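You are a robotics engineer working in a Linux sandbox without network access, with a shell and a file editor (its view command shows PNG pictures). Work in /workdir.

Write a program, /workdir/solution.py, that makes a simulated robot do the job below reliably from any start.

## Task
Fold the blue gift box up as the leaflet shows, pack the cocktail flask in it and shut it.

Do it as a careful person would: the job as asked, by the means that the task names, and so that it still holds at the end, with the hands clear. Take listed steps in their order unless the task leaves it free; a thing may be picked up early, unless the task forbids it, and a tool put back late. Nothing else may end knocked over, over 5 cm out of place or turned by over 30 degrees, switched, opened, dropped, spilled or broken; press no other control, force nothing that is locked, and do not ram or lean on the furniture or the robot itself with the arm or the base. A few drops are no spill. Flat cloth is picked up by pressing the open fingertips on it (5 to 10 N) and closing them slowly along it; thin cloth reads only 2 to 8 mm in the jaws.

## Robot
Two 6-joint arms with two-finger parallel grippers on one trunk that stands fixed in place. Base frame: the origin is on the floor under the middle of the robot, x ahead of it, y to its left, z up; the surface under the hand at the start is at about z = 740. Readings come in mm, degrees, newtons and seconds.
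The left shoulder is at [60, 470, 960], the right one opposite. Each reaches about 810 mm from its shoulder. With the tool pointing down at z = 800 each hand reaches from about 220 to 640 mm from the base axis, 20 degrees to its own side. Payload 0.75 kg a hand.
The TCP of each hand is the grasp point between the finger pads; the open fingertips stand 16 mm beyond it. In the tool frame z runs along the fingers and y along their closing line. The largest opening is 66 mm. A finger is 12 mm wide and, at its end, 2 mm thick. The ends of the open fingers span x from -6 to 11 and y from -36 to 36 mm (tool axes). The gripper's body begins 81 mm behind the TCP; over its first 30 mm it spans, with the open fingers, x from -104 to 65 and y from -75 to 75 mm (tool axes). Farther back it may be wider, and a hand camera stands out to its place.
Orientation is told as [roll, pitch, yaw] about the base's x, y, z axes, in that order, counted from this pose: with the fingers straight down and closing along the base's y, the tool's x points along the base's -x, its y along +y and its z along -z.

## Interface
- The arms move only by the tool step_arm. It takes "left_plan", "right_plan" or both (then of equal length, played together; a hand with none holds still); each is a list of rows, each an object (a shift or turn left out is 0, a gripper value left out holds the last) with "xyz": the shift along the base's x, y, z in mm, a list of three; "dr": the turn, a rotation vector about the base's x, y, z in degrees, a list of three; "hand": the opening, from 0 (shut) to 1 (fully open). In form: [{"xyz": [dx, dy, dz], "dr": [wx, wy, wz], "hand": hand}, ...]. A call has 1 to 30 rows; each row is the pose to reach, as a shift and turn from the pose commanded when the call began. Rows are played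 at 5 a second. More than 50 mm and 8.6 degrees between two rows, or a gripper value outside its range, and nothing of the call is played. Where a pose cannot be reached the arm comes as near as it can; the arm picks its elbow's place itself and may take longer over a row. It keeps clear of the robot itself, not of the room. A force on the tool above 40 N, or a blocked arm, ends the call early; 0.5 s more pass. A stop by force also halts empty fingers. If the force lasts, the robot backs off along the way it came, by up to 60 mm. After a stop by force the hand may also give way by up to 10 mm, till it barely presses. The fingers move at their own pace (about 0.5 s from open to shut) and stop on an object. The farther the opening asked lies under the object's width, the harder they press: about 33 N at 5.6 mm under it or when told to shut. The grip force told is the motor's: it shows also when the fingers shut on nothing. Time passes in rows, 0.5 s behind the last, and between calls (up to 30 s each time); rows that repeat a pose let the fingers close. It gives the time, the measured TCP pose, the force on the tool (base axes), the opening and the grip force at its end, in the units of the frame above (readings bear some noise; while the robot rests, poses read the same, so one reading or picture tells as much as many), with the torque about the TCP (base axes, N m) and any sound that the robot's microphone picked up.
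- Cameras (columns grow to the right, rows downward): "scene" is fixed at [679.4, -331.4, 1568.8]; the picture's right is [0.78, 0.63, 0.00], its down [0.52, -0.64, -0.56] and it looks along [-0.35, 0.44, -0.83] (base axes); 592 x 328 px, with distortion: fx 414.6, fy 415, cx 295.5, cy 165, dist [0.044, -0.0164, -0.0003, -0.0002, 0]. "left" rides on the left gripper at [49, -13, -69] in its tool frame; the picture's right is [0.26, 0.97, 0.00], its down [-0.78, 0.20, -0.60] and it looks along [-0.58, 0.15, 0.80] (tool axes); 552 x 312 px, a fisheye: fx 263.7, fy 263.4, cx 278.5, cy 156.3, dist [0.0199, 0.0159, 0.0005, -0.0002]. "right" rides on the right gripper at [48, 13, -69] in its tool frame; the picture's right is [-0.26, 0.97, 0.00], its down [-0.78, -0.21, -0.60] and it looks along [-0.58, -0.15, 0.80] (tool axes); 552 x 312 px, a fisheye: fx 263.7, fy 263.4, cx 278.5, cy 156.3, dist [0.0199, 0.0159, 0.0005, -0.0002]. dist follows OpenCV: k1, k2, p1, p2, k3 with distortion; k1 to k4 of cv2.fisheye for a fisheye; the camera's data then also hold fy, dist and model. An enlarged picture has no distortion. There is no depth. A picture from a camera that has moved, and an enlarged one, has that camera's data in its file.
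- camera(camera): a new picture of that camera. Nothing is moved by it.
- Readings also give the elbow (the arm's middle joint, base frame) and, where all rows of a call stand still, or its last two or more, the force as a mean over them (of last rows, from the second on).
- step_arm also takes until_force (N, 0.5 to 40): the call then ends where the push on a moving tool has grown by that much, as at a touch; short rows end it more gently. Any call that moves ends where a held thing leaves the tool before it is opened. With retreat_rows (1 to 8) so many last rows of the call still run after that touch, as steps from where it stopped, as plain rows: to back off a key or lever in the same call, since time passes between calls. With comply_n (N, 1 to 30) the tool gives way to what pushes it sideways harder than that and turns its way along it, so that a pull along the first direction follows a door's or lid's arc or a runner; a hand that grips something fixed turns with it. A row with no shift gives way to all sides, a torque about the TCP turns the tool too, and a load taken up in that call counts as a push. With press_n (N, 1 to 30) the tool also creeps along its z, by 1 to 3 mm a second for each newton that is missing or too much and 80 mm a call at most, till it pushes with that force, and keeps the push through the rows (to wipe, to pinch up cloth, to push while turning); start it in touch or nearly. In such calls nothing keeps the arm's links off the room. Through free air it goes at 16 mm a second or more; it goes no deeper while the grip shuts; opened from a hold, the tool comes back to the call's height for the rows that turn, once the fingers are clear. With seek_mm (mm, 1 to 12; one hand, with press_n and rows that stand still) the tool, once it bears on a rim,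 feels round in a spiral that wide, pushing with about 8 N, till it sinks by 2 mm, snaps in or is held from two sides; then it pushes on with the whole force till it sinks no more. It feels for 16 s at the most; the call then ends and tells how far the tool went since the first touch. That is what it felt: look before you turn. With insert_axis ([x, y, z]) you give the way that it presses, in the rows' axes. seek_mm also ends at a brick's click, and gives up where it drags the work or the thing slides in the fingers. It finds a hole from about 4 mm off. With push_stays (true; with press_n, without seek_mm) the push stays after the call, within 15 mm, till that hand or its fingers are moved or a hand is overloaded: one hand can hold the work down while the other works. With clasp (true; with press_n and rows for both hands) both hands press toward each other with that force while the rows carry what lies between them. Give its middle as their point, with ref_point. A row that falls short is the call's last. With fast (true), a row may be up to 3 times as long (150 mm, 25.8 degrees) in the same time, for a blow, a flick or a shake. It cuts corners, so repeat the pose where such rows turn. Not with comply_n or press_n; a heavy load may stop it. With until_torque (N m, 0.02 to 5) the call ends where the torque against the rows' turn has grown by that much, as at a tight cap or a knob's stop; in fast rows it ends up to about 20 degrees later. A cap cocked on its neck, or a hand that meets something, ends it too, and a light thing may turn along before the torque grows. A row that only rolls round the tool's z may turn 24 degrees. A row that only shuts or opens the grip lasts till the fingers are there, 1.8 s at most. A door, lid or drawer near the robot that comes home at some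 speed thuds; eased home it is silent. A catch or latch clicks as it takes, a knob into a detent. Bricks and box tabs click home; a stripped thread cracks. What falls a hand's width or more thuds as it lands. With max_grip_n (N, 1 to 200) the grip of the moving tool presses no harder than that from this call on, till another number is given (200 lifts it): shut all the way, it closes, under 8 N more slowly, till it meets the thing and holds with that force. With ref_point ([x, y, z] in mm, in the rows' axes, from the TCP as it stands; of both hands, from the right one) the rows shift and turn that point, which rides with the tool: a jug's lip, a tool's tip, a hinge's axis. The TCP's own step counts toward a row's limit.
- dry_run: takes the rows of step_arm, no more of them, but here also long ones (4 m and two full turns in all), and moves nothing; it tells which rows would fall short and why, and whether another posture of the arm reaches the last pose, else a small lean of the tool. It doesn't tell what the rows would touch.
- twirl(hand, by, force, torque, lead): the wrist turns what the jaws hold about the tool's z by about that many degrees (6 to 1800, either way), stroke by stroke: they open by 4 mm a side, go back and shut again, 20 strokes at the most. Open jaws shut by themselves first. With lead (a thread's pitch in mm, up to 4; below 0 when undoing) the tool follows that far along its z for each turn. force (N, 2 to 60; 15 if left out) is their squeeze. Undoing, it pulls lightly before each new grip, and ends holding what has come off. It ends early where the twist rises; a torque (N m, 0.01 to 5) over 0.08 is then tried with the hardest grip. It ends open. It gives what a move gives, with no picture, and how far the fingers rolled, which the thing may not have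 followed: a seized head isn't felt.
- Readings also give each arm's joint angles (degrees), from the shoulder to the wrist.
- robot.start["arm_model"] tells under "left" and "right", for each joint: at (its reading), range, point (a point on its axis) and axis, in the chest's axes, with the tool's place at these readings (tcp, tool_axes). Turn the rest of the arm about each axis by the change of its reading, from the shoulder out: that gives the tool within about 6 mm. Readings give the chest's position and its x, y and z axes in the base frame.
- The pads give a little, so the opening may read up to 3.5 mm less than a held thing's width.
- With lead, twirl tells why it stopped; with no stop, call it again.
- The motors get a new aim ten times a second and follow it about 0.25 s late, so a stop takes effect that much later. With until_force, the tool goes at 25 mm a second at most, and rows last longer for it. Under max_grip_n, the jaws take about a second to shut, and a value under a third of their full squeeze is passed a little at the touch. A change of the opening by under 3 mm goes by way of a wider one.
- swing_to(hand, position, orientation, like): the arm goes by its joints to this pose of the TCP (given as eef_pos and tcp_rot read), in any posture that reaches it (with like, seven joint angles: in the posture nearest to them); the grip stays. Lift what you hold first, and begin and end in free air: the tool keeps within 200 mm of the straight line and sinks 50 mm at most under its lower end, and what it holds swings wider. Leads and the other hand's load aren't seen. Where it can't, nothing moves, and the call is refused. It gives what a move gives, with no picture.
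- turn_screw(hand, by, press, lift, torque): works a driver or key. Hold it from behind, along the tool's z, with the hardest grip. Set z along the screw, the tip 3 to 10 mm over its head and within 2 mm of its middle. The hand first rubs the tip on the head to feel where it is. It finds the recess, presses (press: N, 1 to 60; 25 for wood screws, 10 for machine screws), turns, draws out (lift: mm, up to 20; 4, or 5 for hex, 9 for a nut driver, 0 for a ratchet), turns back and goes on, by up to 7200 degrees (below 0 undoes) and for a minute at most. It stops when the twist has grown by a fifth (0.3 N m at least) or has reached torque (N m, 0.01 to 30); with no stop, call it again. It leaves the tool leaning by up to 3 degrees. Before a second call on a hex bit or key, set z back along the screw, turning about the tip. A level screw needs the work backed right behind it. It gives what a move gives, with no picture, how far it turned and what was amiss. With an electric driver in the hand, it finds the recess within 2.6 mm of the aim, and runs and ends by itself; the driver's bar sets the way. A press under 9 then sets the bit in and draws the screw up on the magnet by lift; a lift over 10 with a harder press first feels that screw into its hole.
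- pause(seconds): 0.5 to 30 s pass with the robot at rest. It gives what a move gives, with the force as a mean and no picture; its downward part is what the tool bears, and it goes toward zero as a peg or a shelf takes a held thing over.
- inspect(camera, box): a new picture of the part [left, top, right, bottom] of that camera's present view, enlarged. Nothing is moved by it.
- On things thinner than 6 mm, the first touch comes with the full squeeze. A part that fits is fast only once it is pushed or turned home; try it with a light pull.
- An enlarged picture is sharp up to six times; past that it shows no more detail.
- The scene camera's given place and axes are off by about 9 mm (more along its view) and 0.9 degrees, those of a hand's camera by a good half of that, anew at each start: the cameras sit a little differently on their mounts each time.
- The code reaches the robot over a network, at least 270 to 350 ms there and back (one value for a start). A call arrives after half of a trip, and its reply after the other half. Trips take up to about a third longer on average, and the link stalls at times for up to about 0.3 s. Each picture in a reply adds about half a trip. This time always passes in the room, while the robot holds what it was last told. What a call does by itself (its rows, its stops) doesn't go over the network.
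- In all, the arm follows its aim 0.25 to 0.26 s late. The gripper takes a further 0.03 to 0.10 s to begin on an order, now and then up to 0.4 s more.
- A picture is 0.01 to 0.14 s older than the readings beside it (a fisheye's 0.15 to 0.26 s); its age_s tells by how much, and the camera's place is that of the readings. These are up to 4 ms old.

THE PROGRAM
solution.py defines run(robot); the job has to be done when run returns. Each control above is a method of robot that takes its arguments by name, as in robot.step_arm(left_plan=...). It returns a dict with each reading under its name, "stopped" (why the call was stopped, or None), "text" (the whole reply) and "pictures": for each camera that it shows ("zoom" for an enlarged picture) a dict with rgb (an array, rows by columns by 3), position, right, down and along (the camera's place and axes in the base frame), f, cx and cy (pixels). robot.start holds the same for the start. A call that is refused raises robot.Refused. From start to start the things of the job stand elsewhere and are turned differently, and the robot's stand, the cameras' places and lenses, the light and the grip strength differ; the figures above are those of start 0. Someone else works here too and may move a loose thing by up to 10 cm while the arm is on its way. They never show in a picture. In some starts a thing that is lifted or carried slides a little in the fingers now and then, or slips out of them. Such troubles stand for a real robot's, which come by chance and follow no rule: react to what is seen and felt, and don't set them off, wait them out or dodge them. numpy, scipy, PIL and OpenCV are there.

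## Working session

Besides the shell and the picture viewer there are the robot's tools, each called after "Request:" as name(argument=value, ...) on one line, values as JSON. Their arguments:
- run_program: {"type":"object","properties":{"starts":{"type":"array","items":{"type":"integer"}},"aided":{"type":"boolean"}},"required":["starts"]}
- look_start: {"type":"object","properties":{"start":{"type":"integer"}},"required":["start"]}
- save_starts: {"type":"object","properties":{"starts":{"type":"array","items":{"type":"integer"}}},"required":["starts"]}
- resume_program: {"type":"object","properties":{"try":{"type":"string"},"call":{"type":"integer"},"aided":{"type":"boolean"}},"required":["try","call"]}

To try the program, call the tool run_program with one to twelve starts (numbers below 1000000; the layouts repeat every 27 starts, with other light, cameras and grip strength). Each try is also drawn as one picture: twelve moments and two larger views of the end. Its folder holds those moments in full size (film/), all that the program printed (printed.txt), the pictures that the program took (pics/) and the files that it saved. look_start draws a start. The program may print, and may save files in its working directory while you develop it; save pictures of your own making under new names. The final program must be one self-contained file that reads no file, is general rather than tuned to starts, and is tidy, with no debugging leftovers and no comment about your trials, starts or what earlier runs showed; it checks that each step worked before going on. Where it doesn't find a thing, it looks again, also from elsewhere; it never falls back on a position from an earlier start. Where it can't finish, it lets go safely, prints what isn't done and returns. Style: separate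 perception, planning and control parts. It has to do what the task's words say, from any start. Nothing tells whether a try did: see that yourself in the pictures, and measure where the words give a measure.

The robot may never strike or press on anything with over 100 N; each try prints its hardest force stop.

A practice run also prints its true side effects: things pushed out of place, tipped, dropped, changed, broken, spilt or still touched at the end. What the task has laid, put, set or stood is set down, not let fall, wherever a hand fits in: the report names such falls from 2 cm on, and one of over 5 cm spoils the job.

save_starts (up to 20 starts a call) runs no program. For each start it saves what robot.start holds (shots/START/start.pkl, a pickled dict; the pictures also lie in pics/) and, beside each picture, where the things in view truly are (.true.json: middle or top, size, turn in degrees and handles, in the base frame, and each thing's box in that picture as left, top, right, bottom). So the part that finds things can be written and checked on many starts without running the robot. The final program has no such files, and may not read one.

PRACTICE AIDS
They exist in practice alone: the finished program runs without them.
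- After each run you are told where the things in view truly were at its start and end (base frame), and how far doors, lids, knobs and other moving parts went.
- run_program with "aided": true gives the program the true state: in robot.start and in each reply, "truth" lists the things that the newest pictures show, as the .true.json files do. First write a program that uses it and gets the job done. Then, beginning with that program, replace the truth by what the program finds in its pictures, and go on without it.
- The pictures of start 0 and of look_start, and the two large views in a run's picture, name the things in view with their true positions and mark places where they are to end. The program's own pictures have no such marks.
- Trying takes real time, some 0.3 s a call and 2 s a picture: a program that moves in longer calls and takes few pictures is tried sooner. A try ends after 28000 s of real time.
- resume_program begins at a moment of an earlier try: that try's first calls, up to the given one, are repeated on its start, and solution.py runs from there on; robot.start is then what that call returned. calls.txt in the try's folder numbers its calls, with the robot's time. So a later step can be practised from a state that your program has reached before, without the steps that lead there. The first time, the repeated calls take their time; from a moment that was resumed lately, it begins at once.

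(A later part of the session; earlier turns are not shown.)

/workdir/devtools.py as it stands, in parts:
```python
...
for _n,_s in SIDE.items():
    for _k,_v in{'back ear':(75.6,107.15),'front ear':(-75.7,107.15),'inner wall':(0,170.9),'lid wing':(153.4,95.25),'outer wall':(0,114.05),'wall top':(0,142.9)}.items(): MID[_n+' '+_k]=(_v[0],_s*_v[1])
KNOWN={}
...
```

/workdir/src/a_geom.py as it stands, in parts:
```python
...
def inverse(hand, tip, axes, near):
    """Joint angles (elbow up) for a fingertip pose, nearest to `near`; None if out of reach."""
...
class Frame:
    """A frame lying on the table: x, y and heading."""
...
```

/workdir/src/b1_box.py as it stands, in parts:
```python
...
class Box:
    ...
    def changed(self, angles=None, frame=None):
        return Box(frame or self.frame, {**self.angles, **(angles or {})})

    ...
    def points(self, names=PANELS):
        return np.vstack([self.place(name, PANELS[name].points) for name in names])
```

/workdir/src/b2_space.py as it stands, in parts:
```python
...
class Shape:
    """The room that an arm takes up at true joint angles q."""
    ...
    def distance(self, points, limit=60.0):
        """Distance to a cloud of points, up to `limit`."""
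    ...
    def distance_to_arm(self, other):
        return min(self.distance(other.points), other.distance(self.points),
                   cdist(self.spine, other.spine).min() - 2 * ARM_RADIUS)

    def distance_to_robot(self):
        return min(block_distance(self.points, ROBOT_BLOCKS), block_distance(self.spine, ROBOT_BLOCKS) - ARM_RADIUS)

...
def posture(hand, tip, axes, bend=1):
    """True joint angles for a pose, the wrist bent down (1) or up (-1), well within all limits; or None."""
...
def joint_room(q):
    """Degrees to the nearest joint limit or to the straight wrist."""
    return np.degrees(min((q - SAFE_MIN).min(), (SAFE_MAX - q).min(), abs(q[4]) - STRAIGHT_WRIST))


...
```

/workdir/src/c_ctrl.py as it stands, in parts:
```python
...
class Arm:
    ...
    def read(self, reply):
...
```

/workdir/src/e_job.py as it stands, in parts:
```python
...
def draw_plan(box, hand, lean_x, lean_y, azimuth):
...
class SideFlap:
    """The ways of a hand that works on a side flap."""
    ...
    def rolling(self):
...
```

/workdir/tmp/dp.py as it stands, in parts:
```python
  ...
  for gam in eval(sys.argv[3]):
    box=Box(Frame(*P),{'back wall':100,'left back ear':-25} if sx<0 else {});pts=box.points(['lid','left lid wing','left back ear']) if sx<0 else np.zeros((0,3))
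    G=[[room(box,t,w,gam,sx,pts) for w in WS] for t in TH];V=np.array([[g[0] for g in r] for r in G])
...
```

```bash
cd /workdir && cat src/c_ctrl.py
```

```text
# ----------------------------------------------------------------------------
# Control: arms that follow true fingertip poses in spite of offsets and friction
# ----------------------------------------------------------------------------
FRICTION = np.radians([0.16, 0.78, 0.39, 0.18, 0.18, 0.2])
STIFFNESS = 1000.0 * vec(90, 240, 250, 25, 70, 12)
SAG = np.radians([0.0, -2.25, -1.65, -9.0, -4.0, 0.0]) / 1000.0
ROWS_PER_CALL = 30


class Trouble(Exception):
    """A step did not work."""


class Way:
    """A waypoint: true fingertip pose, finger gap (mm) and the force (N) to push with.

    The force acts at the point `at`. With `rest` the command no longer leads the joints' friction."""

    def __init__(self, tip=None, axes=None, gap=None, push=(0, 0, 0), at=None, rest=False, rows=1):
        self.tip, self.axes, self.gap, self.rest, self.rows = tip, axes, gap, rest, rows
        self.push = np.r_[push, np.zeros(3) if at is None else np.cross(at - tip, push)]


def rows_between(hand, first, second):
    """How many rows the robot needs from one set of joint angles to another."""
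    (a, a_axes), (b, b_axes) = forward(hand, first), forward(hand, second)
    return 1 + int(max(np.linalg.norm(b - a) / 46.0, np.linalg.norm(turn_of(b_axes @ a_axes.T)) / 8.3))


class Arm:
    def __init__(self, hand):
        self.hand = hand
        self.offset = np.zeros(6)
        self.bias = np.zeros(6)
        self.slip = np.zeros(6)
        self.push = np.zeros(6)
        self.q = self.gap = self.command = self.goal = self.q_goal = self.q_command = self.seat = None
        self.sure = False

    def read(self, reply):
        q = np.radians(np.delete(reply[self.hand + "_joint angles"], 2))
        q[[0, 3, 5]] *= -SIDE[self.hand]
        axes = from_rpy(reply[self.hand + "_tcp_rot"])
        self.read_pose = np.asarray(reply[self.hand + "_eef_pos"]) + TIP * axes[:, 2], axes
        tip, model_axes = forward(self.hand, q)
        weight = vec(1, 1, 1, 60, 60, 60)
        error = np.r_[self.read_pose[0] - TIP * axes[:, 2] - tip + TIP * model_axes[:, 2],
                      np.radians(turn_of(axes @ model_axes.T))] * weight
        jac = jacobian(self.hand, q) * weight[:, None]
        self.q = q + np.linalg.solve(jac.T @ jac + 60.0 ** 2 * np.eye(6), jac.T @ error)
        self.gap = reply[self.hand + "_finger_gap"]
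        self.force = np.asarray(reply[self.hand + "_ft_force"])

    @property
    def pose(self):
        return forward(self.hand, self.q + self.offset)

    @property
    def tip(self):
        return self.pose[0]

    @property
    def shape(self):
        return Shape(self.hand, self.q + self.offset, self.gap)

    def restart(self, command=None):
        """Forget the goal, after the robot has set the commanded pose itself."""
        self.sure = command is not None
        self.command = command or self.read_pose
        self.q_command = inverse(self.hand, *self.command, self.q)
        self.goal, self.q_goal = self.pose, self.q.copy()
        self.push = np.zeros(6)
        self.slip = np.clip((self.q_command - self.q - self.sag(self.q)) / FRICTION, -1, 1)

    def sag(self, q):
        jac = jacobian(self.hand, q)
        centre = -125.0 * forward(self.hand, q)[1][:, 2]
        return -SAG * (jac[2] + np.cross(jac[3:].T, centre)[:, 2]) + self.bias

    def joints_for(self, tip, axes, near):
        q = inverse(self.hand, tip, axes, near + self.offset)
        if q is None or np.any(q - self.offset < JOINT_MIN) or np.any(q - self.offset > JOINT_MAX):
            raise Trouble("the %s arm cannot reach %s" % (self.hand, np.round(tip)))
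        return q - self.offset

    def commands(self, rows, free):
        """Joint commands for rows of (tip, axes, gap, push), led by friction, sag and load."""
        out, last, slip = [], self.q if free else self.q_goal, self.slip
        for tip, axes, gap, push, lead, joints in rows:
            q = self.joints_for(tip, axes, last) if joints is None else joints - self.offset
            load = jacobian(self.hand, q).T @ push / STIFFNESS
            slip = lead * np.clip(slip + (q - last) / (0.08 * FRICTION), -1, 1)
            out.append((q + self.sag(q) + load + slip * FRICTION, q, slip, gap))
            last = q
        return out

    def learn(self, q_before):
        """Update the joint bias from a move through free air."""
        lead = self.q_command - self.q - self.sag(self.q)
        moved = (self.q - q_before) * self.slip > np.radians(0.12)
        rest = lead - np.clip(lead, -FRICTION, FRICTION)
        self.bias += np.where(moved, 0.6 * (lead - self.slip * FRICTION), 0.8 * rest)

    def load(self):
        """Joint torques (N mm) beyond friction that the arm exerts."""
        lead = self.q_command - self.q - self.sag(self.q)
        return (lead - np.clip(lead, -FRICTION, FRICTION)) * STIFFNESS


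class Rig:
    """Both arms and the link to the robot."""

    def __init__(self, robot):
        self.robot = robot
        self.arms = {hand: Arm(hand) for hand in HANDS}
        self.clicks = 0
        self.take(robot.start)
        for arm in self.arms.values():
            arm.restart()

    def take(self, reply):
        self.reply = reply
        if "left_eef_pos" in reply:
            for arm in self.arms.values():
                arm.read(reply)
        return reply

    def call(self, name, **arguments):
        reply = self.take(getattr(self.robot, name)(**arguments))
        self.clicks += any(line.startswith("heard") and "click" in line for line in reply["text"].splitlines())
        return reply

    def grip(self, hand, gap, rows=3, **options):
        """Move the fingers alone."""
        self.call("step_arm", **{hand + "_plan": [{"hand": gap / MAX_GAP}] * rows}, **options)
        if self.reply["stopped"]:
            self.arms[hand].restart()

    def swing(self, hand, joints):
        """Go by the joints, through free air, to true joint angles; this also fixes the commanded pose."""
        arm = self.arms[hand]
        q = joints - arm.offset
        command = forward(hand, q + arm.sag(q))
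        angles = np.degrees(q)
        angles[[0, 3, 5]] *= -SIDE[hand]
        self.call("swing_to", hand=hand, position=(command[0] - TIP * command[1][:, 2]).tolist(),
                  orientation=to_rpy(command[1]).tolist(), like=np.insert(angles, 2, 0.0).tolist())
        arm.restart(None if self.reply["stopped"] else command)

    def rows_for(self, paths, step, swivel):
        rows = {hand: [] for hand in paths}
        state = {hand: (*self.arms[hand].goal, None, self.arms[hand].push) for hand in paths}
        for i in range(max(len(path) for path in paths.values())):
            legs, count = {}, 1
            for hand, path in paths.items():
                way, (tip, axes, gap, push) = path[min(i, len(path) - 1)], state[hand]
                state[hand] = (tip if way.tip is None else np.asarray(way.tip, float),
                               axes if way.axes is None else way.axes, way.gap, way.push)
                shift, spin = state[hand][0] - tip, turn_of(state[hand][1] @ axes.T)
                legs[hand] = tip, axes, push, shift, spin, not way.rest
                count = max(count, way.rows if i < len(path) else 1, int(np.ceil(np.linalg.norm(shift) / step - 0.01)),
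                            int(np.ceil(np.linalg.norm(spin) / swivel - 0.01)))
            for hand, (tip, axes, push, shift, spin, lead) in legs.items():
                for f in np.arange(1, count + 1) / count:
                    rows[hand].append((tip + f * shift, turn(f * spin) @ axes, state[hand][2],
                                       push + f * (state[hand][3] - push), lead, None))
        return rows

    def move(self, paths, step=25.0, swivel=5.0, free=(), **options):
        """Run both hands' waypoints together. `free` names the hands that touch nothing."""
        paths = {h: p if isinstance(p, list) else [p] for h, p in paths.items()}
        return self.play(self.rows_for(paths, step, swivel), free, **options)

    def play(self, rows, free, **options):
        """Send rows to the robot; False if it stopped on the way."""
        arms = [self.arms[hand] for hand in rows]
        commands = [arm.commands(rows[arm.hand], arm.hand in free) for arm in arms]
        steps, last = [], [arm.q_command for arm in arms]
        for row in zip(*commands):
            count = max(rows_between(arm.hand, q, c[0]) for arm, q, c in zip(arms, last, row))
            steps += [[(q + (c[0] - q) * k / count, c[3]) for q, c in zip(last, row)] for k in range(1, count + 1)]
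            last = [c[0] for c in row]
        before = [c[-2][1] if len(c) > 1 else arm.q for arm, c in zip(arms, commands)]
        for first in range(0, len(steps), ROWS_PER_CALL):
            part = steps[first:first + ROWS_PER_CALL]
            plans = {arm.hand + "_plan": [self.row(arm, *step[i]) for step in part] for i, arm in enumerate(arms)}
            reply = self.call("step_arm", **plans, **options)
            if reply["stopped"] or "out of reach" in reply["text"]:
                for arm in arms:
                    arm.restart()
                return False
            for arm, (q, _) in zip(arms, part[-1]):
                arm.q_command, arm.command = q, forward(arm.hand, q)
        for arm, path, q_before in zip(arms, commands, before):
            arm.goal, arm.push = rows[arm.hand][-1][:2], rows[arm.hand][-1][3]
            arm.q_goal, arm.slip = path[-1][1:3]
            if arm.hand in free and arm.sure:
                arm.learn(q_before)
        return True

    def insist(self, hand, tip, axes, push=(0, 0, 0), times=2, most=8.0):
        """Aim beyond a pose by as much as the soft joints fall short of it."""
        arm = self.arms[hand]
        for _ in range(times):
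            miss, twist = tip - arm.tip, turn_of(axes @ arm.pose[1].T)
            aim = arm.goal[0] + miss * min(1, most / (np.linalg.norm(miss) + 1e-6))
            self.move({hand: Way(aim, turn(twist) @ arm.goal[1], push=push, rows=2)})

    def travel(self, hand, way, things, bend=1, **options):
        """Go to a waypoint through free air, round the things and the other arm."""
        arm = self.arms[hand]
        if not arm.sure:
            self.swing(hand, arm.q + arm.offset)
        end = posture(hand, way.tip, way.axes, bend)
        gap = arm.gap if way.gap is None else way.gap
        line = None if end is None else plan_route(hand, arm.q_goal + arm.offset, end, gap,
                                                   self.arms[OTHER[hand]].shape, things)
        if line is None:
            raise Trouble("no free way for the %s arm to %s" % (hand, np.round(way.tip)))
        if line[-1][4] * arm.q[4] < 0:
            straight = [i for i, q in enumerate(line) if abs(abs(q[4]) - BENT_WRIST) < 1e-6]
            self.follow(hand, line[:straight[0] + 1], None, **options)
            self.swing(hand, line[straight[-1]])
            line = line[straight[-1]:]
        self.follow(hand, line, way.gap, **options)

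    def follow(self, hand, line, gap, **options):
        rows = [(*forward(hand, q), gap if 3 * i >= len(line) - 1 else None, np.zeros(6), True, q)
                for i, q in enumerate(line)]
        if not self.play({hand: rows}, [hand], **options):
            raise Trouble("the %s arm was stopped on its way" % hand)

    @staticmethod
    def row(arm, q, gap):
        tip, axes = forward(arm.hand, q)
        shift = tip - TIP * axes[:, 2] - arm.command[0] + TIP * arm.command[1][:, 2]
        row = {"xyz": shift.tolist(), "dr": turn_of(axes @ arm.command[1].T).tolist()}
        if gap is not None:
            row["hand"] = float(np.clip(gap / MAX_GAP, 0, 1))
        return row
```

```bash
cd /workdir && cat src/e_job.py
```

```text
# ----------------------------------------------------------------------------
# The job
# ----------------------------------------------------------------------------
def stance(frame, lean_x, lean_y, azimuth):
    """Tool axes for a hand leaning towards the box's X and Y, its camera side towards the azimuth."""
    z = -vec(np.tan(np.radians(lean_x)), np.tan(np.radians(lean_y)), 1)
    return frame.axes @ tool_axes(z, x=vec(cosd(azimuth), sind(azimuth), 0))


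def clearance(hand, ways, things, bend=1, enough=10.0):
    """The least room (mm, or degrees of a joint) that the arm has along the waypoints."""
    q, room = posture(hand, ways[0].tip, ways[0].axes, bend), enough
    for way in ways:
        q = None if q is None else inverse(hand, way.tip, way.axes, q)
        if q is None or joint_room(q) < -3:
            return -99.0
        shape = Shape(hand, q, way.gap or 0)
        body = shape.points[(shape.points - shape.tip) @ shape.axes[:, 2] < -30]
        room = min(room, body[:, 2].min() - TABLE_Z - 3, shape.distance_to_robot() - 10, shape.distance(things),
                   joint_room(q) + 3)
    return room


class Job:
    def __init__(self, robot):
        self.rig = Rig(robot)
        self.arms = self.rig.arms
        self.move = self.rig.move
        self.box = self.held = None

    def things(self):
        return self.box.points()

    def raised(self, box=None, without=()):
        points = (box or self.box).points([name for name in PANELS if name not in without])
        return points[points[:, 2] > TABLE_Z + 8]

    def best(self, hand, stances, tips, gap, things):
        """The first of the stances that leaves enough room at all these tips, or else the roomiest."""
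        options = [stance(self.box.frame, *s) for s in stances]
        rooms = [clearance(hand, [Way(tip, axes, gap) for tip in tips], things) for axes in options]
        self.note("stance %s %s" % (stances[int(np.argmax(rooms))], np.round(rooms)))
        return options[int(np.argmax(rooms))]

    def go(self, hand, way, bend=1):
        self.rig.travel(hand, way, self.things(), bend, max_grip_n=200)

    def park(self, hand):
        self.go(hand, Way(vec(300, 290 * SIDE[hand], 930), tool_axes(-UP, x=vec(-1, 0, 0))))

    def back_off(self, hand, distance=60.0, gap=None):
        tip, axes = self.arms[hand].goal
        self.move({hand: [Way(tip), Way(tip + 6 * UP), Way(tip + 6 * UP - distance * axes[:, 2], gap=gap)]})

    def press(self, hand, point, axes, gap, force):
        """Set the fingertips on the card and press."""
        self.go(hand, Way(point + 10 * UP - 60 * axes[:, 2], axes, gap))
        self.move({hand: Way(point + 11 * UP)}, free=[hand])
        self.move({hand: [Way(point + UP), Way(point + UP, push=-force * UP, rest=True, rows=2)]}, step=6)
        self.arms[hand].seat = self.arms[hand].tip

    def hold(self, hand, x, y, stances, force=18.0, later=None):
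        point, things = self.box.frame(x, y, CARD), np.vstack([self.raised(), self.raised(later)])
        self.press(hand, point, self.best(hand, stances, [point], 0, things), 0, force)

    def carry_flask(self, hand, start, end):
        """Take the flask across its width and set it down elsewhere on the table."""
        def way(frame, lean, flip, z, gap, **more):
            return Way(frame(-10, 0, z), stance(frame, lean, 0, flip), gap, **more)

        def room(lean, flip, turned):
            goal = Frame(*end.origin[:2], end.heading + turned)
            return min(clearance(hand, [way(f, lean, flip, z, 66) for z in (5, 70)], self.raised(), enough=25)
                       for f in (start, goal)) - abs(lean) / 10

        lean, flip, turned = max(product((0, -15, 15, -30, 30), (0, 180), (0, 180)), key=lambda o: room(*o))
        end = Frame(*end.origin[:2], end.heading + turned)
        self.go(hand, way(start, lean, flip, 70, MAX_GAP))
        self.move({hand: way(start, lean, flip, 30, MAX_GAP)}, free=[hand])
        self.move({hand: [way(start, lean, flip, 7, MAX_GAP), way(start, lean, flip, 7, 0, rows=4)]})
        self.note("flask gripped", hand)
        self.move({hand: way(start, lean, flip, 80, 0)})
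        self.go(hand, way(end, lean, flip, 80, None))
        self.move({hand: [way(end, lean, flip, 20, 0), way(end, lean, flip, 6, 0, rows=3)]})
        self.move({hand: [way(end, lean, flip, 6, MAX_GAP, rows=3), way(end, lean, flip, 70, MAX_GAP)]})

    def slide(self, hand, target, spot, stances, gap=MAX_GAP):
        """Press two fingertips on the card and take the box along to a new place."""
        start = self.box.frame.params()
        frames = [Frame(*p) for p in np.linspace(start, target.params(), int(abs(target.heading - start[2]) / 8) + 2)]
        ends = [(f, self.raised(self.box.changed(frame=f))) for f in (frames[0], frames[-1])]
        best = max(stances, key=lambda s: min(clearance(hand, [Way(f(*spot, CARD), stance(f, *s), gap)], things)
                                              for f, things in ends))
        self.press(hand, frames[0](*spot, CARD), stance(frames[0], *best), gap, 10)
        self.move({hand: [Way(f(*spot, CARD + 1), stance(f, *best), push=-10 * UP) for f in frames[1:]]}, step=15)
        self.note("slid", hand)
        self.rig.insist(hand, *self.arms[hand].goal, push=-8 * UP, most=14)
        self.note("insisted", hand)
        self.move({hand: Way(*self.arms[hand].pose, push=-3 * UP, rest=True, rows=3)})
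        self.note("eased", hand)
        self.back_off(hand)

    def pinch(self, hand, name, x, roll, squeeze=9.0, tilt=38.0, bend=1, force=24.0, spare=4.0):
        """Lift a flat flap: one finger presses before its crease, the other takes its edge up."""
        arm, panel, frame = self.arms[hand], PANELS[name], self.box.frame
        hinge, out = frame(x, panel.hinge[1], 0), frame.dir(panel.outward)
        length = 54.5 if name.endswith("wall top") else panel.length

        def way(lean, along, z, span=MAX_GAP, force=0.0, **more):
            axes = tool_axes(-out * sind(lean) - UP * cosd(lean), y=out * roll)
            inner = hinge + along * out + z * UP
            return Way(inner + axes[:, 1] * roll * span / 2, axes, push=-force * UP, at=inner, **more)

        def pressed():
            return (arm.tip - arm.pose[1][:, 1] * roll * arm.gap / 2 - hinge) @ out

        inner = length + spare - MAX_GAP
        self.go(hand, way(3, inner, 66, gap=MAX_GAP), bend)
        self.move({hand: way(3, inner, 22)}, free=[hand])
        self.move({hand: way(3, inner, 7)}, free=[hand])
        self.move({hand: [way(2.3, inner, 4), way(2, inner, 2.5, rest=True),
                          way(2, inner, 2.5, force=force, rest=True, rows=3)]}, step=4)
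        self.note("down %.1f" % pressed(), hand)
        self.move({hand: way(2, inner + 1, 2.5, 63, force, gap=40, rest=True, rows=5)}, max_grip_n=squeeze)
        self.note("shut %.1f %.0f" % (pressed(), self.rig.reply[hand + "_finger_force"]), hand)
        inner = pressed()
        for lean in (3, 10, 18, 28, 40, tilt):
            self.move({hand: way(-lean, inner, 3, arm.gap - 0.5, force * (1 - lean / 150))}, swivel=2.5)
            self.note("tilt %d %.1f" % (lean, pressed()), hand)
            if arm.gap < 41 or lean >= tilt:
                break
        span = arm.gap
        self.move({hand: [way(-lean, inner, 5, span, gap=span + 3.5, rows=2), way(-lean, inner, 14, span, gap=MAX_GAP),
                          way(-lean / 2, inner, 70, span)]}, max_grip_n=200)
        self.note("let go")

    def fold_wall(self, wall, holds, seconds=15):
        """Raise the wall by its left ear and hold it far beyond the right angle, since the crease springs back."""
        box, name = self.box, wall + " wall"

        def left(first, last, force):
            return [ear_grip(box, wall, a, push=-force * UP) for a in np.linspace(first, last, abs(last - first) // 6 + 2)[1:]]

        self.hold("right", -15 if wall == "back" else 0, -35, holds, 25, box.changed({name: 85}))
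        self.run("left", grip_ear_plan(box, wall), 1 if wall == "back" else -1)
        self.move({"left": left(0, 72, 0)})
        self.note("raised", "left")
        self.back_off("right", 110)
        self.box = box.changed({name: 72})
        self.clear_of_sweep("right", wall)
        self.move({"left": left(72, 120, 3) + left(120, 142, 4)})
        self.note("over", "left")
        self.rig.call("pause", seconds=seconds)
        self.move({"left": left(138, 110, 3)})
        self.note("back", "left")
        self.move({"left": [ear_grip(box, wall, 110, gap=30, rows=2), ear_grip(box, wall, 110, back=60)]})
        self.note("off")

    def take_front_wall(self, hand, target, tip):
        """Grip the front wall from above; the box then goes where the hand goes."""
        angle = self.box.angles["front wall"]
        things = self.raised(without=["front wall"])
        options = list(product((20, 26, 14, 34), (90, -90)))
        plans = [[("start", [front_grip(self.box.frame, hand, angle, *s, back=55, gap=34)]),
                  ("near", [front_grip(self.box.frame, hand, angle, *s)])] for s in options]
        rooms = [min(plan_room(hand, plan, things, 6),
                     clearance(hand, [plan[1][1][0]] + [front_grip(target, hand, a, s[0] + more, s[1])
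                                                        for a, more in ((76, 0), (76, tip), (93, 0))], [], enough=12) - 6)
                 for s, plan in zip(options, plans)]
        self.note("take %s" % np.round(rooms))
        self.run(hand, plans[int(np.argmax(rooms))])
        self.rig.grip(hand, 0)
        self.note("taken", hand)
        self.attach(hand)
        self.tilt_front_wall(76)
        self.carry_box(target)

    def holding(self, frame=None, lift=0.0, **more):
        hand, tip, axes = self.held
        frame = frame or self.box.frame
        return Way(frame(tip) + lift * UP, frame.axes @ axes, **more)

    def bear_down(self, force=20.0):
        self.move({self.held[0]: self.holding(push=-force * UP, rest=True, rows=3)})

    def tilt_front_wall(self, angle):
        hand, tip, axes = self.held
        hinge, turned = PANELS["front wall"].hinge, turn((0, angle - self.box.angles["front wall"], 0))
        self.held = hand, hinge + turned @ (tip - hinge), turned @ axes
        self.box = self.box.changed({"front wall": angle})
        self.move({hand: self.holding(push=-14 * UP, rows=3)})

    def carry_box(self, target):
        hand = self.held[0]
        self.move({hand: [self.holding(lift=3), self.holding(target, lift=3)]}, step=15, swivel=4)
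        self.move({hand: self.holding(target, rows=2)})
        self.box = self.box.changed(frame=target)
        self.bear_down()
        self.note("carried", hand)

    def tip_box(self, side, angle):
        """Raise this side of the box a little, about the edge that stays on the table."""
        hand, tip, axes = self.held
        frame, edge = self.box.frame, vec(0, -SIDE[side] * (194 if side == "left" else 90), 0)
        turned = turn((SIDE[side] * angle, 0, 0))
        return Way(frame(edge + turned @ (tip - edge)), frame.axes @ turned @ axes, rows=3)

    def let_go(self, gap=34.0):
        hand = self.held[0]
        self.move({hand: Way(*self.arms[hand].pose, push=-2 * UP, rest=True, rows=2)})
        self.rig.grip(hand, gap, 2)
        self.back_off(hand, 70)
        self.held = None

    def clear_of_sweep(self, hand, wall):
        self.go(hand, Way(self.box.frame(10, -215, 110), stance(self.box.frame, 0, -25, 180)))

    def fold_ear(self, hand, wall, stances, peak=134.0):
        """Push an ear in with the fingertips, low and far from its crease, well past the right angle."""
        name = "%s %s ear" % (hand, wall)
        plans = [ear_plan(self.box, hand, wall, stance(self.box.frame, *s), peak) for s in stances]
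        rooms = [plan_room(hand, plan, self.raised(without=[name])) for plan in plans]
        self.note("ear %s" % np.round(rooms))
        self.run(hand, plans[int(np.argmax(rooms))])

    def run(self, hand, plan, bend=1, go=True):
        if go:
            self.go(hand, plan[0][1][0], bend)
        for name, ways in plan[go:]:
            done = self.move({hand: ways}, step=12, free=[hand] * (name == "near"))
            self.note(name, hand)
            if not done and "force" in str(self.rig.reply["stopped"]):
                raise Trouble("the %s hand met something" % hand)

    def side_plan(self, maker, hand):
        things = self.raised(self.box.changed({"back wall": 92}),
                             without=[name for name in PANELS if name.startswith(hand) and "wing" not in name])
        plans = [maker(SideFlap(self.box, hand, *option)) for option in ((-15, -20, 180), (-10, -24, 180), (-8, -12, 0), (-5, -18, 0))]
        rooms = [plan_room(hand, plan, things, 8) for plan in plans]
        self.note("side %s" % np.round(rooms))
        return plans[int(np.argmax(rooms))]

    def raise_side(self, hand):
        """Tip the box so that a finger gets under the side flap, raise the flap and crease it over the ears."""
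        holder, plan = self.held[0], self.side_plan(SideFlap.raising, hand)
        self.go(hand, plan[0][1][0])
        self.move({holder: [self.holding(rows=2), self.tip_box(hand, 7 if hand == "left" else 10)]})
        self.note("tipped", holder)
        self.run(hand, plan[1:3], go=False)
        self.move({holder: [self.holding(rows=4), self.holding(push=-18 * UP, rows=2)], hand: plan[3][1]})
        self.note("lifted", hand)
        self.run(hand, plan[4:], go=False)

    def roll_side(self, hand, first):
        """Curl the raised flap over the ears and squeeze it."""
        plan = self.side_plan(SideFlap.rolling, hand)
        self.run(hand, plan[:2])
        if first:
            self.tilt_front_wall(93)
            self.let_go()
            self.draw_back_wall(OTHER[hand])
        self.run(hand, plan[2:], go=False)
        self.rig.grip(hand, 0)
        self.note("shut", hand)
        return Way(self.box.frame(self.box.frame.local(self.arms[hand].tip)[0], SIDE[hand] * 85, 16), plan[-1][1][-1].axes)

    def seat_tab(self, hand, way, rocks):
        """Rock the squeezed double wall downward until the tab clicks into its slot."""
        frame, clicks = self.box.frame, self.rig.clicks
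        for force, lean in rocks:
            if self.rig.clicks > clicks:
                break
            self.move({hand: Way(way.tip, turn(frame.dir(SIDE[hand] * lean, 0, 0)) @ way.axes, push=-force * UP, rows=3)})
            self.note("rock %d %d" % (force, lean), hand)
        self.move({hand: Way(way.tip, way.axes, push=-12 * UP, rest=True, rows=2)})
        return self.rig.clicks > clicks

    def draw_back_wall(self, hand):
        """Draw the back wall upright by its folded ear."""
        ear, other = hand + " back ear", self.arms[OTHER[hand]].shape
        things = self.raised(self.box.changed({"back wall": 92}), without=[ear, hand + " inner wall"])
        plans = [draw_plan(self.box, hand, *lean) for lean in product((-25, -32, -18), (0,), (180, 0))]
        rooms = [plan_room(hand, plan, np.vstack([things, other.points]), 8) for plan in plans]
        self.note("draw %s" % np.round(rooms))
        self.run(hand, plans[int(np.argmax(rooms))])
        self.attach(hand)

    def attach(self, hand):
        self.held = hand, self.box.frame.local(self.arms[hand].tip), self.box.frame.axes.T @ self.arms[hand].pose[1]


def plan_room(hand, plan, things, enough=10.0):
    return clearance(hand, [way for _, ways in plan for way in ways], things, enough=enough)


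EAR_GRIP = 18.0
WALL_TURNS = (0, 20, 40, 60, 80, 90, 100, 110, 120, 130, 140, 170)
EAR_TURNS = {"back": (55, 39, 29, 17, 4, -10, -28, -45, -58, -66, -72, -74),
             "front": (50, 40, 30, 22, 10, 0, -12, -25, -26, -28, -32, -36)}


def ear_grip(box, wall, angle, reach=EAR_GRIP, back=0.0, below=0.0, **more):
    """The left hand's pose on the left ear of a wall that is folded by this angle."""
    ear, sx = "left %s ear" % wall, 1 if wall == "back" else -1
    axes, origin = box.changed({wall + " wall": angle, ear: np.interp(angle, WALL_TURNS, EAR_TURNS[wall])}).placement(ear)
    z = -vec(sx * sind(30), cosd(30), 0)
    tip = vec(sx * 84.5, 85 + reach, CARD / 2 - below) - back * z
    return Way(axes @ tip + origin, axes @ tool_axes(z, y=-sx * UP), **more)


def grip_ear_plan(box, wall):
    return [("start", [ear_grip(box, wall, 0, back=45, below=5, gap=50 if wall == "back" else 45)]),
            ("near", [ear_grip(box, wall, 0, back=32, below=5)]), ("near", [ear_grip(box, wall, 0, back=24, below=4)]),
            ("in", [ear_grip(box, wall, 0, back=9, below=3)]),
            ("gripped", [ear_grip(box, wall, 0, back=4, gap=16, rows=2), ear_grip(box, wall, 0, gap=0, rows=4)])]


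def ear_plan(box, hand, wall, axes, peak):
    s, inward, frame = SIDE[hand], 1 if wall == "front" else -1, box.frame
    slant = 16 * cosd(box.angles[wall + " wall"])

    def way(x, y, z=17.0, **more):
        return Way(frame(inward * (x - slant - 51.5), s * (85 + y), z), axes, 0, **more)

    def on_ear(angle, **more):
        c, n = cosd(angle), sind(angle)
        push = (1.2 + angle / 120) * frame.dir(inward * c, -s * n, -0.6 * (angle > 60))
        return way(34 * n - 5 * c, 34 * c + 5 * n, push=push, **more)

    behind = min(box.angles["%s %s ear" % (hand, wall)], 0)
    start, end = way(-22 + 44 * sind(behind), 35 * cosd(behind)), way(30, 28)
    return [("start", [Way(start.tip - 45 * axes[:, 2], axes, 0)]), ("near", [start]),
            ("half", [way(-6 + 34 * sind(behind), 34 * cosd(behind)), way(-6, 36), way(8, 37)] + [on_ear(a) for a in (40, 55, 70)]),
            ("in", [on_ear(a) for a in np.linspace(80, peak, 7)]),
            ("held", [on_ear(peak, rest=True, rows=20)]),
            ("off", [on_ear(a) for a in (peak - 20, 100)] + [end, Way(end.tip - 45 * axes[:, 2], axes, 0)])]


def front_grip(frame, hand, angle, lean, azimuth, back=0.0, **more):
    """The pose of a hand that holds the front wall, which stands at this angle, on its own side."""
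    axes = frame.axes @ turn((0, angle - 90, 0)) @ stance(Frame(0, 0, 0), 0, SIDE[hand] * lean, azimuth)
    tip = Box(frame, {"front wall": angle}).place("front wall", (-79.5, SIDE[hand] * 45, CARD / 2))
    return Way(tip - back * axes[:, 2], axes, **more)


def draw_plan(box, hand, lean_x, lean_y, azimuth):
    ear, s = hand + " back ear", SIDE[hand]
    upright = stance(box.frame, lean_x, s * lean_y, azimuth)

    def way(angle, gap, back=0.0, **more):
        axes = turn(box.frame.dir(0, 90 - angle, 0)) @ upright
        tip = box.changed({"back wall": angle, ear: 86}).place(ear, (75, s * 115, CARD / 2))
        return Way(tip - back * axes[:, 2], axes, gap, **more)

    now = box.angles["back wall"]
    return [("start", [way(now, 24, 85)]), ("near", [way(now, 24)]), ("gripped", [way(now, 0, rows=3)]),
            ("drawn", [way(86, 0, push=-6 * UP, rows=2), way(92, 0, push=-15 * UP, rows=3)])]


class SideFlap:
    """The ways of a hand that works on a side flap."""

    def __init__(self, box, hand, x, lean_x, azimuth):
        self.box, self.hand, self.x, self.lean_x, self.azimuth = box, hand, x, lean_x, azimuth

    def on(self, rise, bend, curl, reach):
        """A point on the inner wall's outer face, for given angles of the flap's three creases."""
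        names = [self.hand + " " + part for part in ("outer wall", "wall top", "inner wall")]
        box = self.box.changed(dict(zip(names, (rise, bend, curl))))
        return box.place(names[2], (self.x, SIDE[self.hand] * (146.1 + reach), -0.5))

    def at(self, y, z):
        return self.box.frame(self.x, SIDE[self.hand] * y, z)

    def way(self, point, lean, span, finger, push=(0, 0), **more):
        """The outer (1) or the inner (-1) fingertip is at the point."""
        s, frame = SIDE[self.hand], self.box.frame
        axes = frame.axes @ turn((-s * lean, 0, 0)) @ stance(Frame(0, 0, 0), self.lean_x * (1 - lean / 80), 0, self.azimuth)
        across = axes[:, 1] * np.sign(axes[:, 1] @ frame.dir(0, s, 0))
        return Way(point - finger * across * span / 2, axes, span, frame.dir(0, s * push[0], push[1]), **more)

    def raising(self):
        way, on, at = self.way, self.on, self.at
        return [("start", [way(at(235, 60), 52, 66, 1)]),
                ("near", [way(at(212, 12), 52, 66, 1)]),
                ("under", [way(at(168, 10), 52, 66, 1)]),
                ("lift", [way(on(a, 2, 2, 22), 52, 66, 1, rows=3) for a in (10, 18)]),
                ("half", [way(on(a, 3, 3, 24), 50, 66, 1, (-1, 1)) for a in (28, 38, 50)]),
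                ("up", [way(on(a, 5, 4, 26), 46, 66, 1, (-2, 0)) for a in (64, 78, 90)]),
                ("curl", [way(on(91, b, 10, 26), 44, 66, 1, (-5, -1)) for b in (15, 28, 42)]),
                ("curl", [way(on(91, 56, c, 25), 40, 66, 1, (-3, -3)) for c in (14, 30, 45)]),
                ("wait", [way(on(91, 56, 45, 25), 40, 66, 1, (-2, -3), rest=True, rows=8)]),
                ("loose", [way(on(*a, 26), 46, 66, 1) for a in ((85, 40, 28), (65, 28, 20), (40, 22, 14))]),
                ("away", [way(at(190, 90), 48, 66, 1)])]

    def rolling(self):
        way, on, at = self.way, self.on, self.at
        return [("start", [way(at(185, 90), 40, 26, -1)]),
                ("near", [way(at(160, 50), 38, 26, -1)]),
                ("up again", [way(on(a, b, c, 10), 36, 26, -1, (-2, 0))
                              for a, b, c in ((40, 28, 22), (55, 30, 24), (70, 32, 26), (82, 34, 28), (91, 36, 30))]),
                ("bend", [way(on(91, 52, 34, 11), 26, 26, -1, (-3, -7))]),
                ("bend", [way(on(90, 70, 36, 12), 16, 26, -1, (-2, -9))]),
                ("bend", [way(on(90, 86, 38, 16), 8, 26, -1, (-1, -7))]),
                ("down", [way(at(91, 38), 3, 26, 1, (0, -5), rows=2)]),
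                ("down", [way(at(91, 27), 0, 26, 1, (0, -3), rows=2)]),
                ("low", [way(at(92, 16), 0, 26, 1, rows=3)])]
```

```bash
cd /workdir && cat mock.py && cat dev.py && python mock.py 9 2>&1 | tail -80 | cut -c1-150
```

```text
# offline kinematic stand-in for the robot: python3 mock.py START [file]
import sys,pickle,json,os,copy,runpy
exec(open('/workdir/dev.py').read())
class Mock:
    class Refused(Exception): pass
    def __init__(s,st,grip=None):
        d='/workdir/shots/%d/'%(st%27);s.start=pickle.load(open(d+'start.pkl','rb'))
        s.start['truth']=json.load(open(d+'pics/000_scene.true.json'))['things']
        s.a={h:Arm(h) for h in HANDS};s.t=0;s.n=0;s.trace=[]
        for a in s.a.values(): a.read(s.start);a.restart();a.hand_cmd=1
    def reply(s):
        r={'stopped':None,'text':'','t':s.t,'truth':s.start['truth'],'pictures':{}};s.n+=1
        for h,a in s.a.items():
            p,R=forward(h,a.q);q=np.degrees(a.q);q[[0,3,5]]*=-SIDE[h]
            r.update({h+'_eef_pos':p-16*R[:,2],h+'_tcp_rot':to_rpy(R),h+'_joint angles':np.insert(q,2,0),h+'_finger_gap':a.gap,h+'_ft_force':np.zeros(3),h+'_torque':np.zeros(3),h+'_finger_force':0})
        return r
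    def go(s,a,p,R,near=None):
        q=inverse(a.hand,p,R,a.q if near is None else near)
        if q is None: print('MOCK: out of reach',a.hand,p);return
        q=q-a.sag(q);a.q=q-np.clip(q-a.q,-FRICTION,FRICTION)
    def step_arm(s,left_plan=None,right_plan=None,**k):
        n=len(left_plan or right_plan);assert n<=30
        last={h:(np.zeros(3),np.eye(3)) for h in HANDS};base={h:s.a[h].command for h in HANDS}
        for i in range(n):
            for h,pl in zip(HANDS,(left_plan,right_plan)):
                if not pl: continue
                a=s.a[h];r=pl[i];d=np.array(r.get('xyz',(0.,0,0)));T=turn(r.get('dr',(0,0,0)));m=3 if k.get('fast') else 1
                if np.linalg.norm(d-last[h][0])>50*m or np.linalg.norm(turn_of(T@last[h][1].T))>8.6*m: raise s.Refused('row too long %s %d'%(h,i))
                last[h]=d,T;R=T@base[h][1];p=base[h][0]-16*base[h][1][:,2]+d+16*R[:,2]
                s.go(a,p,R);a.command=p,R
                if 'hand' in r:a.gap=66*r['hand']
            s.trace.append((s.n,{h:(a.q.copy(),a.gap) for h,a in s.a.items()}))
        s.t+=.2*n+.9;return s.reply()
    def swing_to(s,hand,position,orientation,like):
        a=s.a[hand];R=from_rpy(orientation);p=np.array(position)+16*R[:,2];q=np.radians(np.delete(like,2));q[[0,3,5]]*=-SIDE[hand]
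        s.go(a,p,R,q);a.command=p,R;s.t+=2;return s.reply()
    def restore(s,g):
        for h,a in g.arms.items(): vars(s.a[h]).update(copy.deepcopy(vars(a)))
        if os.path.exists('/workdir/tmp/mockbox.txt'): s.setbox(*eval(open('/workdir/tmp/mockbox.txt').read()))
        g.reply=s.reply()
    def setbox(s,p,ang={}):
        s.ang={**getattr(s,'ang',{}),**ang};s.start['truth']=[dict(name='blue gift box',centre=[p[0],p[1],741],yaw=p[2]-90,tilt=0)]+[dict(name='blue gift box '+k,now=v) for k,v in s.ang.items()]
    def pause(s,seconds): s.t+=seconds;return s.reply()
    def camera(s,camera,**k):
        r=s.reply();r['pictures']={camera:s.start['pictures'][camera],'zoom':s.start['pictures'][camera]};return r
    inspect=camera
if __name__=='__main__':
    st=int(sys.argv[1]);d='/tmp/mock_start%d'%st;os.makedirs(d,exist_ok=True);os.chdir(d)
    m=Mock(st);runpy.run_path(sys.argv[2] if len(sys.argv)>2 else '/workdir/solution.py')['run'](m);print('MOCK done: %d calls %.0f s'%(m.n,m.t))
import sys,pickle,glob
for _f in sorted(glob.glob('/workdir/src/*.py')): exec(compile(open(_f).read(),_f,'exec'))
np.set_printoptions(suppress=True,precision=1,linewidth=200)
exec(compile(open('/workdir/devtools.py').read(),'/workdir/devtools.py','exec'))
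half [-25.1  99.1  17.2] e[-0.  -2.3  0.2] 0.2 F[0. 0. 0.] g0.0 
in [-33.2  61.6  15.1] e[-5.7 -3.3 -1.9] 0.9 F[0. 0. 0.] g0.0 
held [-33.2  61.6  15.1] e[-5.7 -3.3 -1.9] 0.9 F[0. 0. 0.] g0.0 
off [-19.3 141.1  51.6] e[-0.1  0.  -0. ] 0.0 F[0. 0. 0.] g0.0 
ear [ 4.  7. 10.]  lfe=82 
near [ 98.3 115.3  17. ] e[-0.  0. -0.] 0.0 F[0. 0. 0.] g0.0 
half [20.5 97.9 16. ] e[-3.6 -3.4 -1. ] 0.7 F[0. 0. 0.] g0.0 
in [27.6 64.1 17.3] e[ 1.3 -0.9  0.3] 0.3 F[0. 0. 0.] g0.0 
held [27.6 64.1 17.3] e[ 1.3 -0.9  0.3] 0.3 F[0. 0. 0.] g0.0 
off [ 19.4 145.7  47.5] e[-0.  0.  0.] 0.0 F[0. 0. 0.] g0.0 
== earsleft t=52.4
side [ 8.  7. -2. -0.]  lbe=82 
tipped [-58.3 -49.7  46.5] e[-0. -0. -0.] 0.0 F[0. 0. 0.] g0.0 
near [-15.  191.7  38. ] e[ 0.  0. -0.] 0.0 F[0. 0. 0.] g66.0 
under [-15.  147.7  36. ] e[ 0.  0. -0.] 0.0 F[0. 0. 0.] g66.0 
lifted [-15. 144.  52.] e[-0.  0.  0.] 0.0 F[0. 0. 0.] g66.0 
half [-15.1 116.9  91.8] e[-0.1 -2.2  1.8] 0.4 F[0. 0. 0.] g66.0 
up [-16.8  59.1 110.2] e[-1.8 -3.6  1.2] 0.4 F[0. 0. 0.] g66.0 
curl [-20.5  31.2  99.4] e[-5.5 -8.4  1.7] 1.0 F[0. 0. 0.] g66.0 
curl [-19.9  27.9  72. ] e[-4.9 -3.8 -2.2] 0.8 F[0. 0. 0.] g66.0 
wait [-19.6  28.3  72. ] e[-4.6 -3.4 -2.2] 0.7 F[0. 0. 0.] g66.0 
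loose [-14.9 115.9  88.9] e[ 0.1 -0.   0.1] 0.0 F[0. 0. 0.] g66.0 
away [-15.  167.9 114.6] e[-0.  0.  0.] 0.0 F[0. 0. 0.] g66.0 
== raisedleft t=76.2
take [  -3.   -3.   -5.   -5.   -4.   -4. -105.    1.]  liw=15 low=48 lwt=34 
near [-58.2  45.   28.7] e[ 0. -0. -0.] 0.0 F[0. 0. 0.] g34.0 
taken [-58.2  45.   28.7] e[ 0. -0. -0.] 0.0 F[0. 0. 0.] g0.0 
carried [-71.1  26.6  13.1] e[ -6.9   9.9 -15.6] 2.7 F[0. 0. 0.] g0.0 
== takenright t=97.1
ear [10.  0. 10.]  box 405 70 741 h0 t0 
near [ -77.4 -120.    16.9] e[-0.  -0.  -0.1] 0.0 F[0. 0. 0.] g0.0 
half [-25.6 -99.8  17.1] e[-0.5  1.5  0.1] 0.1 F[0. 0. 0.] g0.0 
in [-36.  -61.1  15.1] e[-8.5  3.9 -1.9] 1.0 F[0. 0. 0.] g0.0 
held [-36.  -61.1  15.1] e[-8.5  3.9 -1.9] 1.0 F[0. 0. 0.] g0.0 
off [ -19.3 -141.1   51.6] e[-0.1 -0.  -0. ] 0.0 F[0. 0. 0.] g0.0 
ear [ 4.  7. 10.]  rfe=82 
near [  76.3 -120.    17. ] e[-0. -0. -0.] 0.0 F[0. 0. 0.] g0.0 
half [ 19.3 -97.5  17.7] e[-4.7  3.8  0.7] 0.7 F[0. 0. 0.] g0.0 
in [ 28.2 -65.6  16.7] e[ 1.9 -0.6 -0.3] 0.4 F[0. 0. 0.] g0.0 
held [ 28.2 -65.6  16.7] e[ 1.9 -0.6 -0.3] 0.4 F[0. 0. 0.] g0.0 
off [  19.4 -145.7   47.5] e[-0. -0.  0.] 0.0 F[0. 0. 0.] g0.0 
== earsright t=129.5
side [  7.   8. -99. -99.]  rbe=82 
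tipped [-58.2  50.6  36.1] e[ 0.1 -0.1  0.1] 0.0 F[0. 0. 0.] g0.0 
near [  -9.9 -191.7   38. ] e[ 0.1 -0.  -0. ] 0.0 F[0. 0. 0.] g66.0 
under [ -10.  -147.7   36. ] e[0. 0. 0.] 0.0 F[0. 0. 0.] g66.0 
lifted [ -10.1 -144.1   51.8] e[-0.1 -0.1 -0.1] 0.0 F[0. 0. 0.] g66.0 
half [ -10.9 -116.7   92.5] e[-0.9  2.4  2.5] 0.4 F[0. 0. 0.] g66.0 
up [-13.2 -59.4 110.4] e[-3.2  3.3  1.4] 0.4 F[0. 0. 0.] g66.0 
curl [-18.8 -32.2  99.2] e[-8.8  7.4  1.5] 0.9 F[0. 0. 0.] g66.0 
curl [-16.8 -29.   70.2] e[-6.8  2.7 -4.1] 0.8 F[0. 0. 0.] g66.0 
wait [-16.4 -29.3  70.2] e[-6.4  2.4 -4.1] 0.8 F[0. 0. 0.] g66.0 
loose [ -10.  -116.    88.7] e[-0. -0. -0.] 0.0 F[0. 0. 0.] g66.0 
away [ -10.  -167.9  114.5] e[-0. -0. -0.] 0.0 F[0. 0. 0.] g66.0 
== raisedright t=153.3
side [ -7.  -1. -99. -99.]  riw=15 row=48 rwt=34 
near [ -10.  -170.3   41.9] e[-0.  -0.  -0.1] 0.0 F[0. 0. 0.] g26.0 
draw [-14. -10. -11.  -5. -13. -11.]  
near [26.1 87.1 29.8] e[-0.   0.  -0.1] 0.0 F[0. 0. 0.] g24.0 
gripped [26.1 87.1 29.8] e[-0.   0.  -0.1] 0.0 F[0. 0. 0.] g0.0 
drawn [ 9.5 96.3  4.2] e[-11.2   9.2 -19.7] 3.2 F[0. 0. 0.] g0.0 
up again [-12.8 -82.2  57.5] e[-2.8  3.4  1.4] 0.4 F[0. 0. 0.] g26.0 
bend [-18.7 -83.6  42.7] e[ -8.7  -0.7 -10.9] 1.6 F[0. 0. 0.] g26.0 
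bend [-18.8 -86.3  35. ] e[ -8.8  -3.8 -15. ] 2.0 F[0. 0. 0.] g26.0 
bend [-16.7 -83.6  31.9] e[ -6.7  -3.4 -12.2] 1.7 F[0. 0. 0.] g26.0 
down [-14.1 -81.8  29.3] e[-4.1 -3.8 -9.4] 1.4 F[0. 0. 0.] g26.0 
down [-12.6 -80.2  21.3] e[-2.6 -2.2 -5.7] 0.8 F[0. 0. 0.] g26.0 
low [-10. -79.  16.] e[0. 0. 0.] 0.0 F[0. 0. 0.] g26.0 
shut [-10. -79.  16.] e[0. 0. 0.] 0.0 F[0. 0. 0.] g0.0 
== shutr t=191.4
rock 6 0 [-14.2 -89.9   5.4] e[ -4.2  -4.9 -10.6] 1.4 F[0. 0. 0.] g0.0 
rock 14 10 [-22.9 -93.8  -9.7] e[-13.   -8.8 -25.7] 3.6 F[0. 0. 0.] g0.0 
rock 14 -6 [-20.9 -97.5  -9. ] e[-10.9 -12.5 -25. ] 3.7 F[0. 0. 0.] g0.0 
rock 18 0 [-24.7 -99.5 -15.8] e[-14.8 -14.5 -31.8] 4.6 F[0. 0. 0.] g0.0 
rock 20 10 [-29.1 -97.7 -20.5] e[-19.2 -12.7 -36.5] 5.3 F[0. 0. 0.] g0.0 
rock 20 -8 [ -25.3 -103.7  -19.3] e[-15.3 -18.7 -35.3] 5.3 F[0. 0. 0.] g0.0 
rock 24 0 [ -30.1 -104.6  -26.1] e[-20.1 -19.6 -42.1] 6.2 F[0. 0. 0.] g0.0 
rock 24 12 [-34.1 -99.5 -28.1] e[-24.1 -14.5 -44.1] 6.5 F[0. 0. 0.] g0.0 
rock 26 0 [ -33.5 -106.1  -30.1] e[-23.5 -21.1 -46.1] 7.0 F[0. 0. 0.] g0.0 
MOCK done: 107 calls 207 s
```

```bash
cd /workdir && cat >> devtools.py <<'E'
def why(hand,plan,box,other=None,bend=1,lim=6):
    q=None
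    for name,ways in plan:
        for w in ways:
            q=posture(hand,w.tip,w.axes,bend) if q is None else inverse(hand,w.tip,w.axes,q)
            if q is None: print(name,'unreachable');continue
            sh=Shape(hand,q,w.gap or 0);d={''.join(x[0] for x in k.split()):sh.distance(box.points([k])) for k in PANELS}
            d['rob']=sh.distance_to_robot()-10;d['j']=joint_room(q)+3
            if other: d['arm']=sh.distance_to_arm(other)
            print(name,{k:round(v) for k,v in d.items() if v<lim})
E
cat > tmp/w1.py <<'E'
exec(open('/workdir/dev.py').read())
b=Box(Frame(405,70,0),{'back wall':76,'front wall':83,**{h+' '+k:v for h in HANDS for k,v in {'front ear':82,'back ear':75,'outer wall':48,'wall top':34,'inner wall':15}.items()}})
p=SideFlap(b,R,-10,-24,180).rolling()
why(R,p,b.changed({'back wall':92}))
w=p[1][1][0];o=Shape(R,posture(R,w.tip,w.axes),26)
for lean in product((-25,-32),(0,10),(0,180)):
    print(lean);why(L,draw_plan(b,L,*lean),b.changed({'back wall':92,'left back ear':86}),o)
E
python tmp/w1.py
```

```text
start {}
near {}
up again {}
up again {'riw': -2}
up again {'rwt': 0, 'riw': -3}
up again {'riw': -2}
up again {'riw': -3}
bend {'rfe': 6, 'riw': -7}
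bend {'rfe': 6, 'riw': -6}
bend {'rfe': 2, 'riw': -6}
down {'tf': -1, 'rfe': -1, 'riw': -2}
down {'tf': -1, 'rfe': -1, 'riw': 2}
low {'fw': 2, 'tf': 0, 'rfe': 0, 'row': 4, 'riw': 1}
(-25, 0, 0)
start {}
near {'l': -1, 'tf': 3, 'llw': -2, 'liw': -7}
gripped {'l': -1, 'tf': 3, 'lbe': 0, 'llw': -2, 'liw': 4}
drawn {'l': -3, 'tf': 0, 'lbe': 0, 'llw': -6, 'liw': 4}
drawn {'l': 6, 'lfe': 2, 'lbe': 0, 'liw': 4}
(-25, 0, 180)
start {}
near {'l': 1, 'tf': -13, 'llw': 4, 'liw': -7}
gripped {'l': 1, 'tf': -13, 'lbe': 0, 'llw': 4, 'liw': 4}
drawn {'tf': -11, 'lbe': 0, 'liw': 4}
drawn {'tf': -10, 'lfe': 2, 'lbe': 0, 'liw': 2}
(-25, 10, 0)
start {}
near {'l': 2, 'tf': 6, 'llw': -1, 'lwt': 6, 'liw': -7}
gripped {'l': 2, 'tf': 6, 'lbe': -2, 'llw': -1, 'liw': -6}
drawn {'l': 4, 'lbe': -1, 'llw': -6, 'liw': -8}
drawn {'lfe': 2, 'lbe': -1, 'llw': 5, 'liw': -9}
(-25, 10, 180)
start {}
near {'l': 2, 'llw': 3, 'lwt': 6, 'liw': -7}
gripped {'l': 2, 'lbe': -2, 'llw': 3, 'liw': -6}
drawn {'lbe': -1, 'liw': -8}
drawn {'lfe': 2, 'lbe': -1, 'liw': -9}
(-32, 0, 0)
start {}
near {'l': -13, 'tf': -3, 'llw': -9, 'liw': -7}
gripped {'l': -13, 'tf': -3, 'lbe': 0, 'llw': -9, 'liw': 4}
drawn {'l': 5, 'lfe': 4, 'lbe': 0, 'llw': 5, 'liw': 4}
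drawn {'lfe': 0, 'lbe': -1, 'liw': -1}
(-32, 0, 180)
start {}
near {'tf': -9, 'liw': -7}
gripped {'tf': -9, 'lbe': 0, 'liw': 4}
drawn {'tf': -10, 'lfe': 4, 'lbe': 0, 'liw': 3}
drawn {'tf': -3, 'lfe': 0, 'lbe': -1, 'liw': -1}
(-32, 10, 0)
start {}
near {'l': 3, 'llw': -10, 'lwt': 4, 'liw': -9}
gripped {'l': 3, 'lbe': -2, 'llw': -10, 'liw': -6}
drawn {'lfe': 4, 'lbe': -1, 'llw': 4, 'liw': -8}
drawn {'lfe': 1, 'lbe': -1, 'lwt': 6, 'liw': -9}
(-32, 10, 180)
start {}
near {'lwt': 4, 'liw': -9}
gripped {'lbe': -2, 'liw': -6}
drawn {'lfe': 4, 'lbe': -1, 'liw': -8}
drawn {'lfe': 1, 'lbe': -1, 'lwt': 6, 'liw': -9}
```

```bash
cd /workdir && sed -i 's/for lean in product((-25, -32, -18), (0,), (180, 0))\]/for lean in product((-26, -31), (3, 6), (180,))]/' src/e_job.py && python mock.py 9 2>&1 | grep -E "^(draw|side|take|ear|MOCK)" | cut -c1-150
```

```text
take [ 3.  3. -4. -4.  2.  6. -3. -3.]  bw=80 fw=83 lbe=-30 box 430 100 741 h-10 t0 
taken [-54.9 -45.   29.2] e[-0.  -0.  -0.1] 0.0 F[0. 0. 0.] g0.0 
ear [10. 10. 10.]  fw=76 box 410 95 741 h-3 t0 
ear [ 4.  7. 10.]  lfe=82 
side [ 8.  7. -2. -0.]  lbe=82 
take [  -3.   -3.   -5.   -5.   -4.   -4. -105.    1.]  liw=15 low=48 lwt=34 
taken [-58.2  45.   28.7] e[ 0. -0. -0.] 0.0 F[0. 0. 0.] g0.0 
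ear [10.  0. 10.]  box 405 70 741 h0 t0 
ear [ 4.  7. 10.]  rfe=82 
side [  7.   8. -99. -99.]  rbe=82 
side [ -7.  -1. -99. -99.]  riw=15 row=48 rwt=34 
draw [-7. -1. -3.  0.]  
drawn [10.2 96.2  4.7] e[-10.6   9.1 -19.3] 3.0 F[0. 0. 0.] g0.0 
MOCK done: 106 calls 201 s
```

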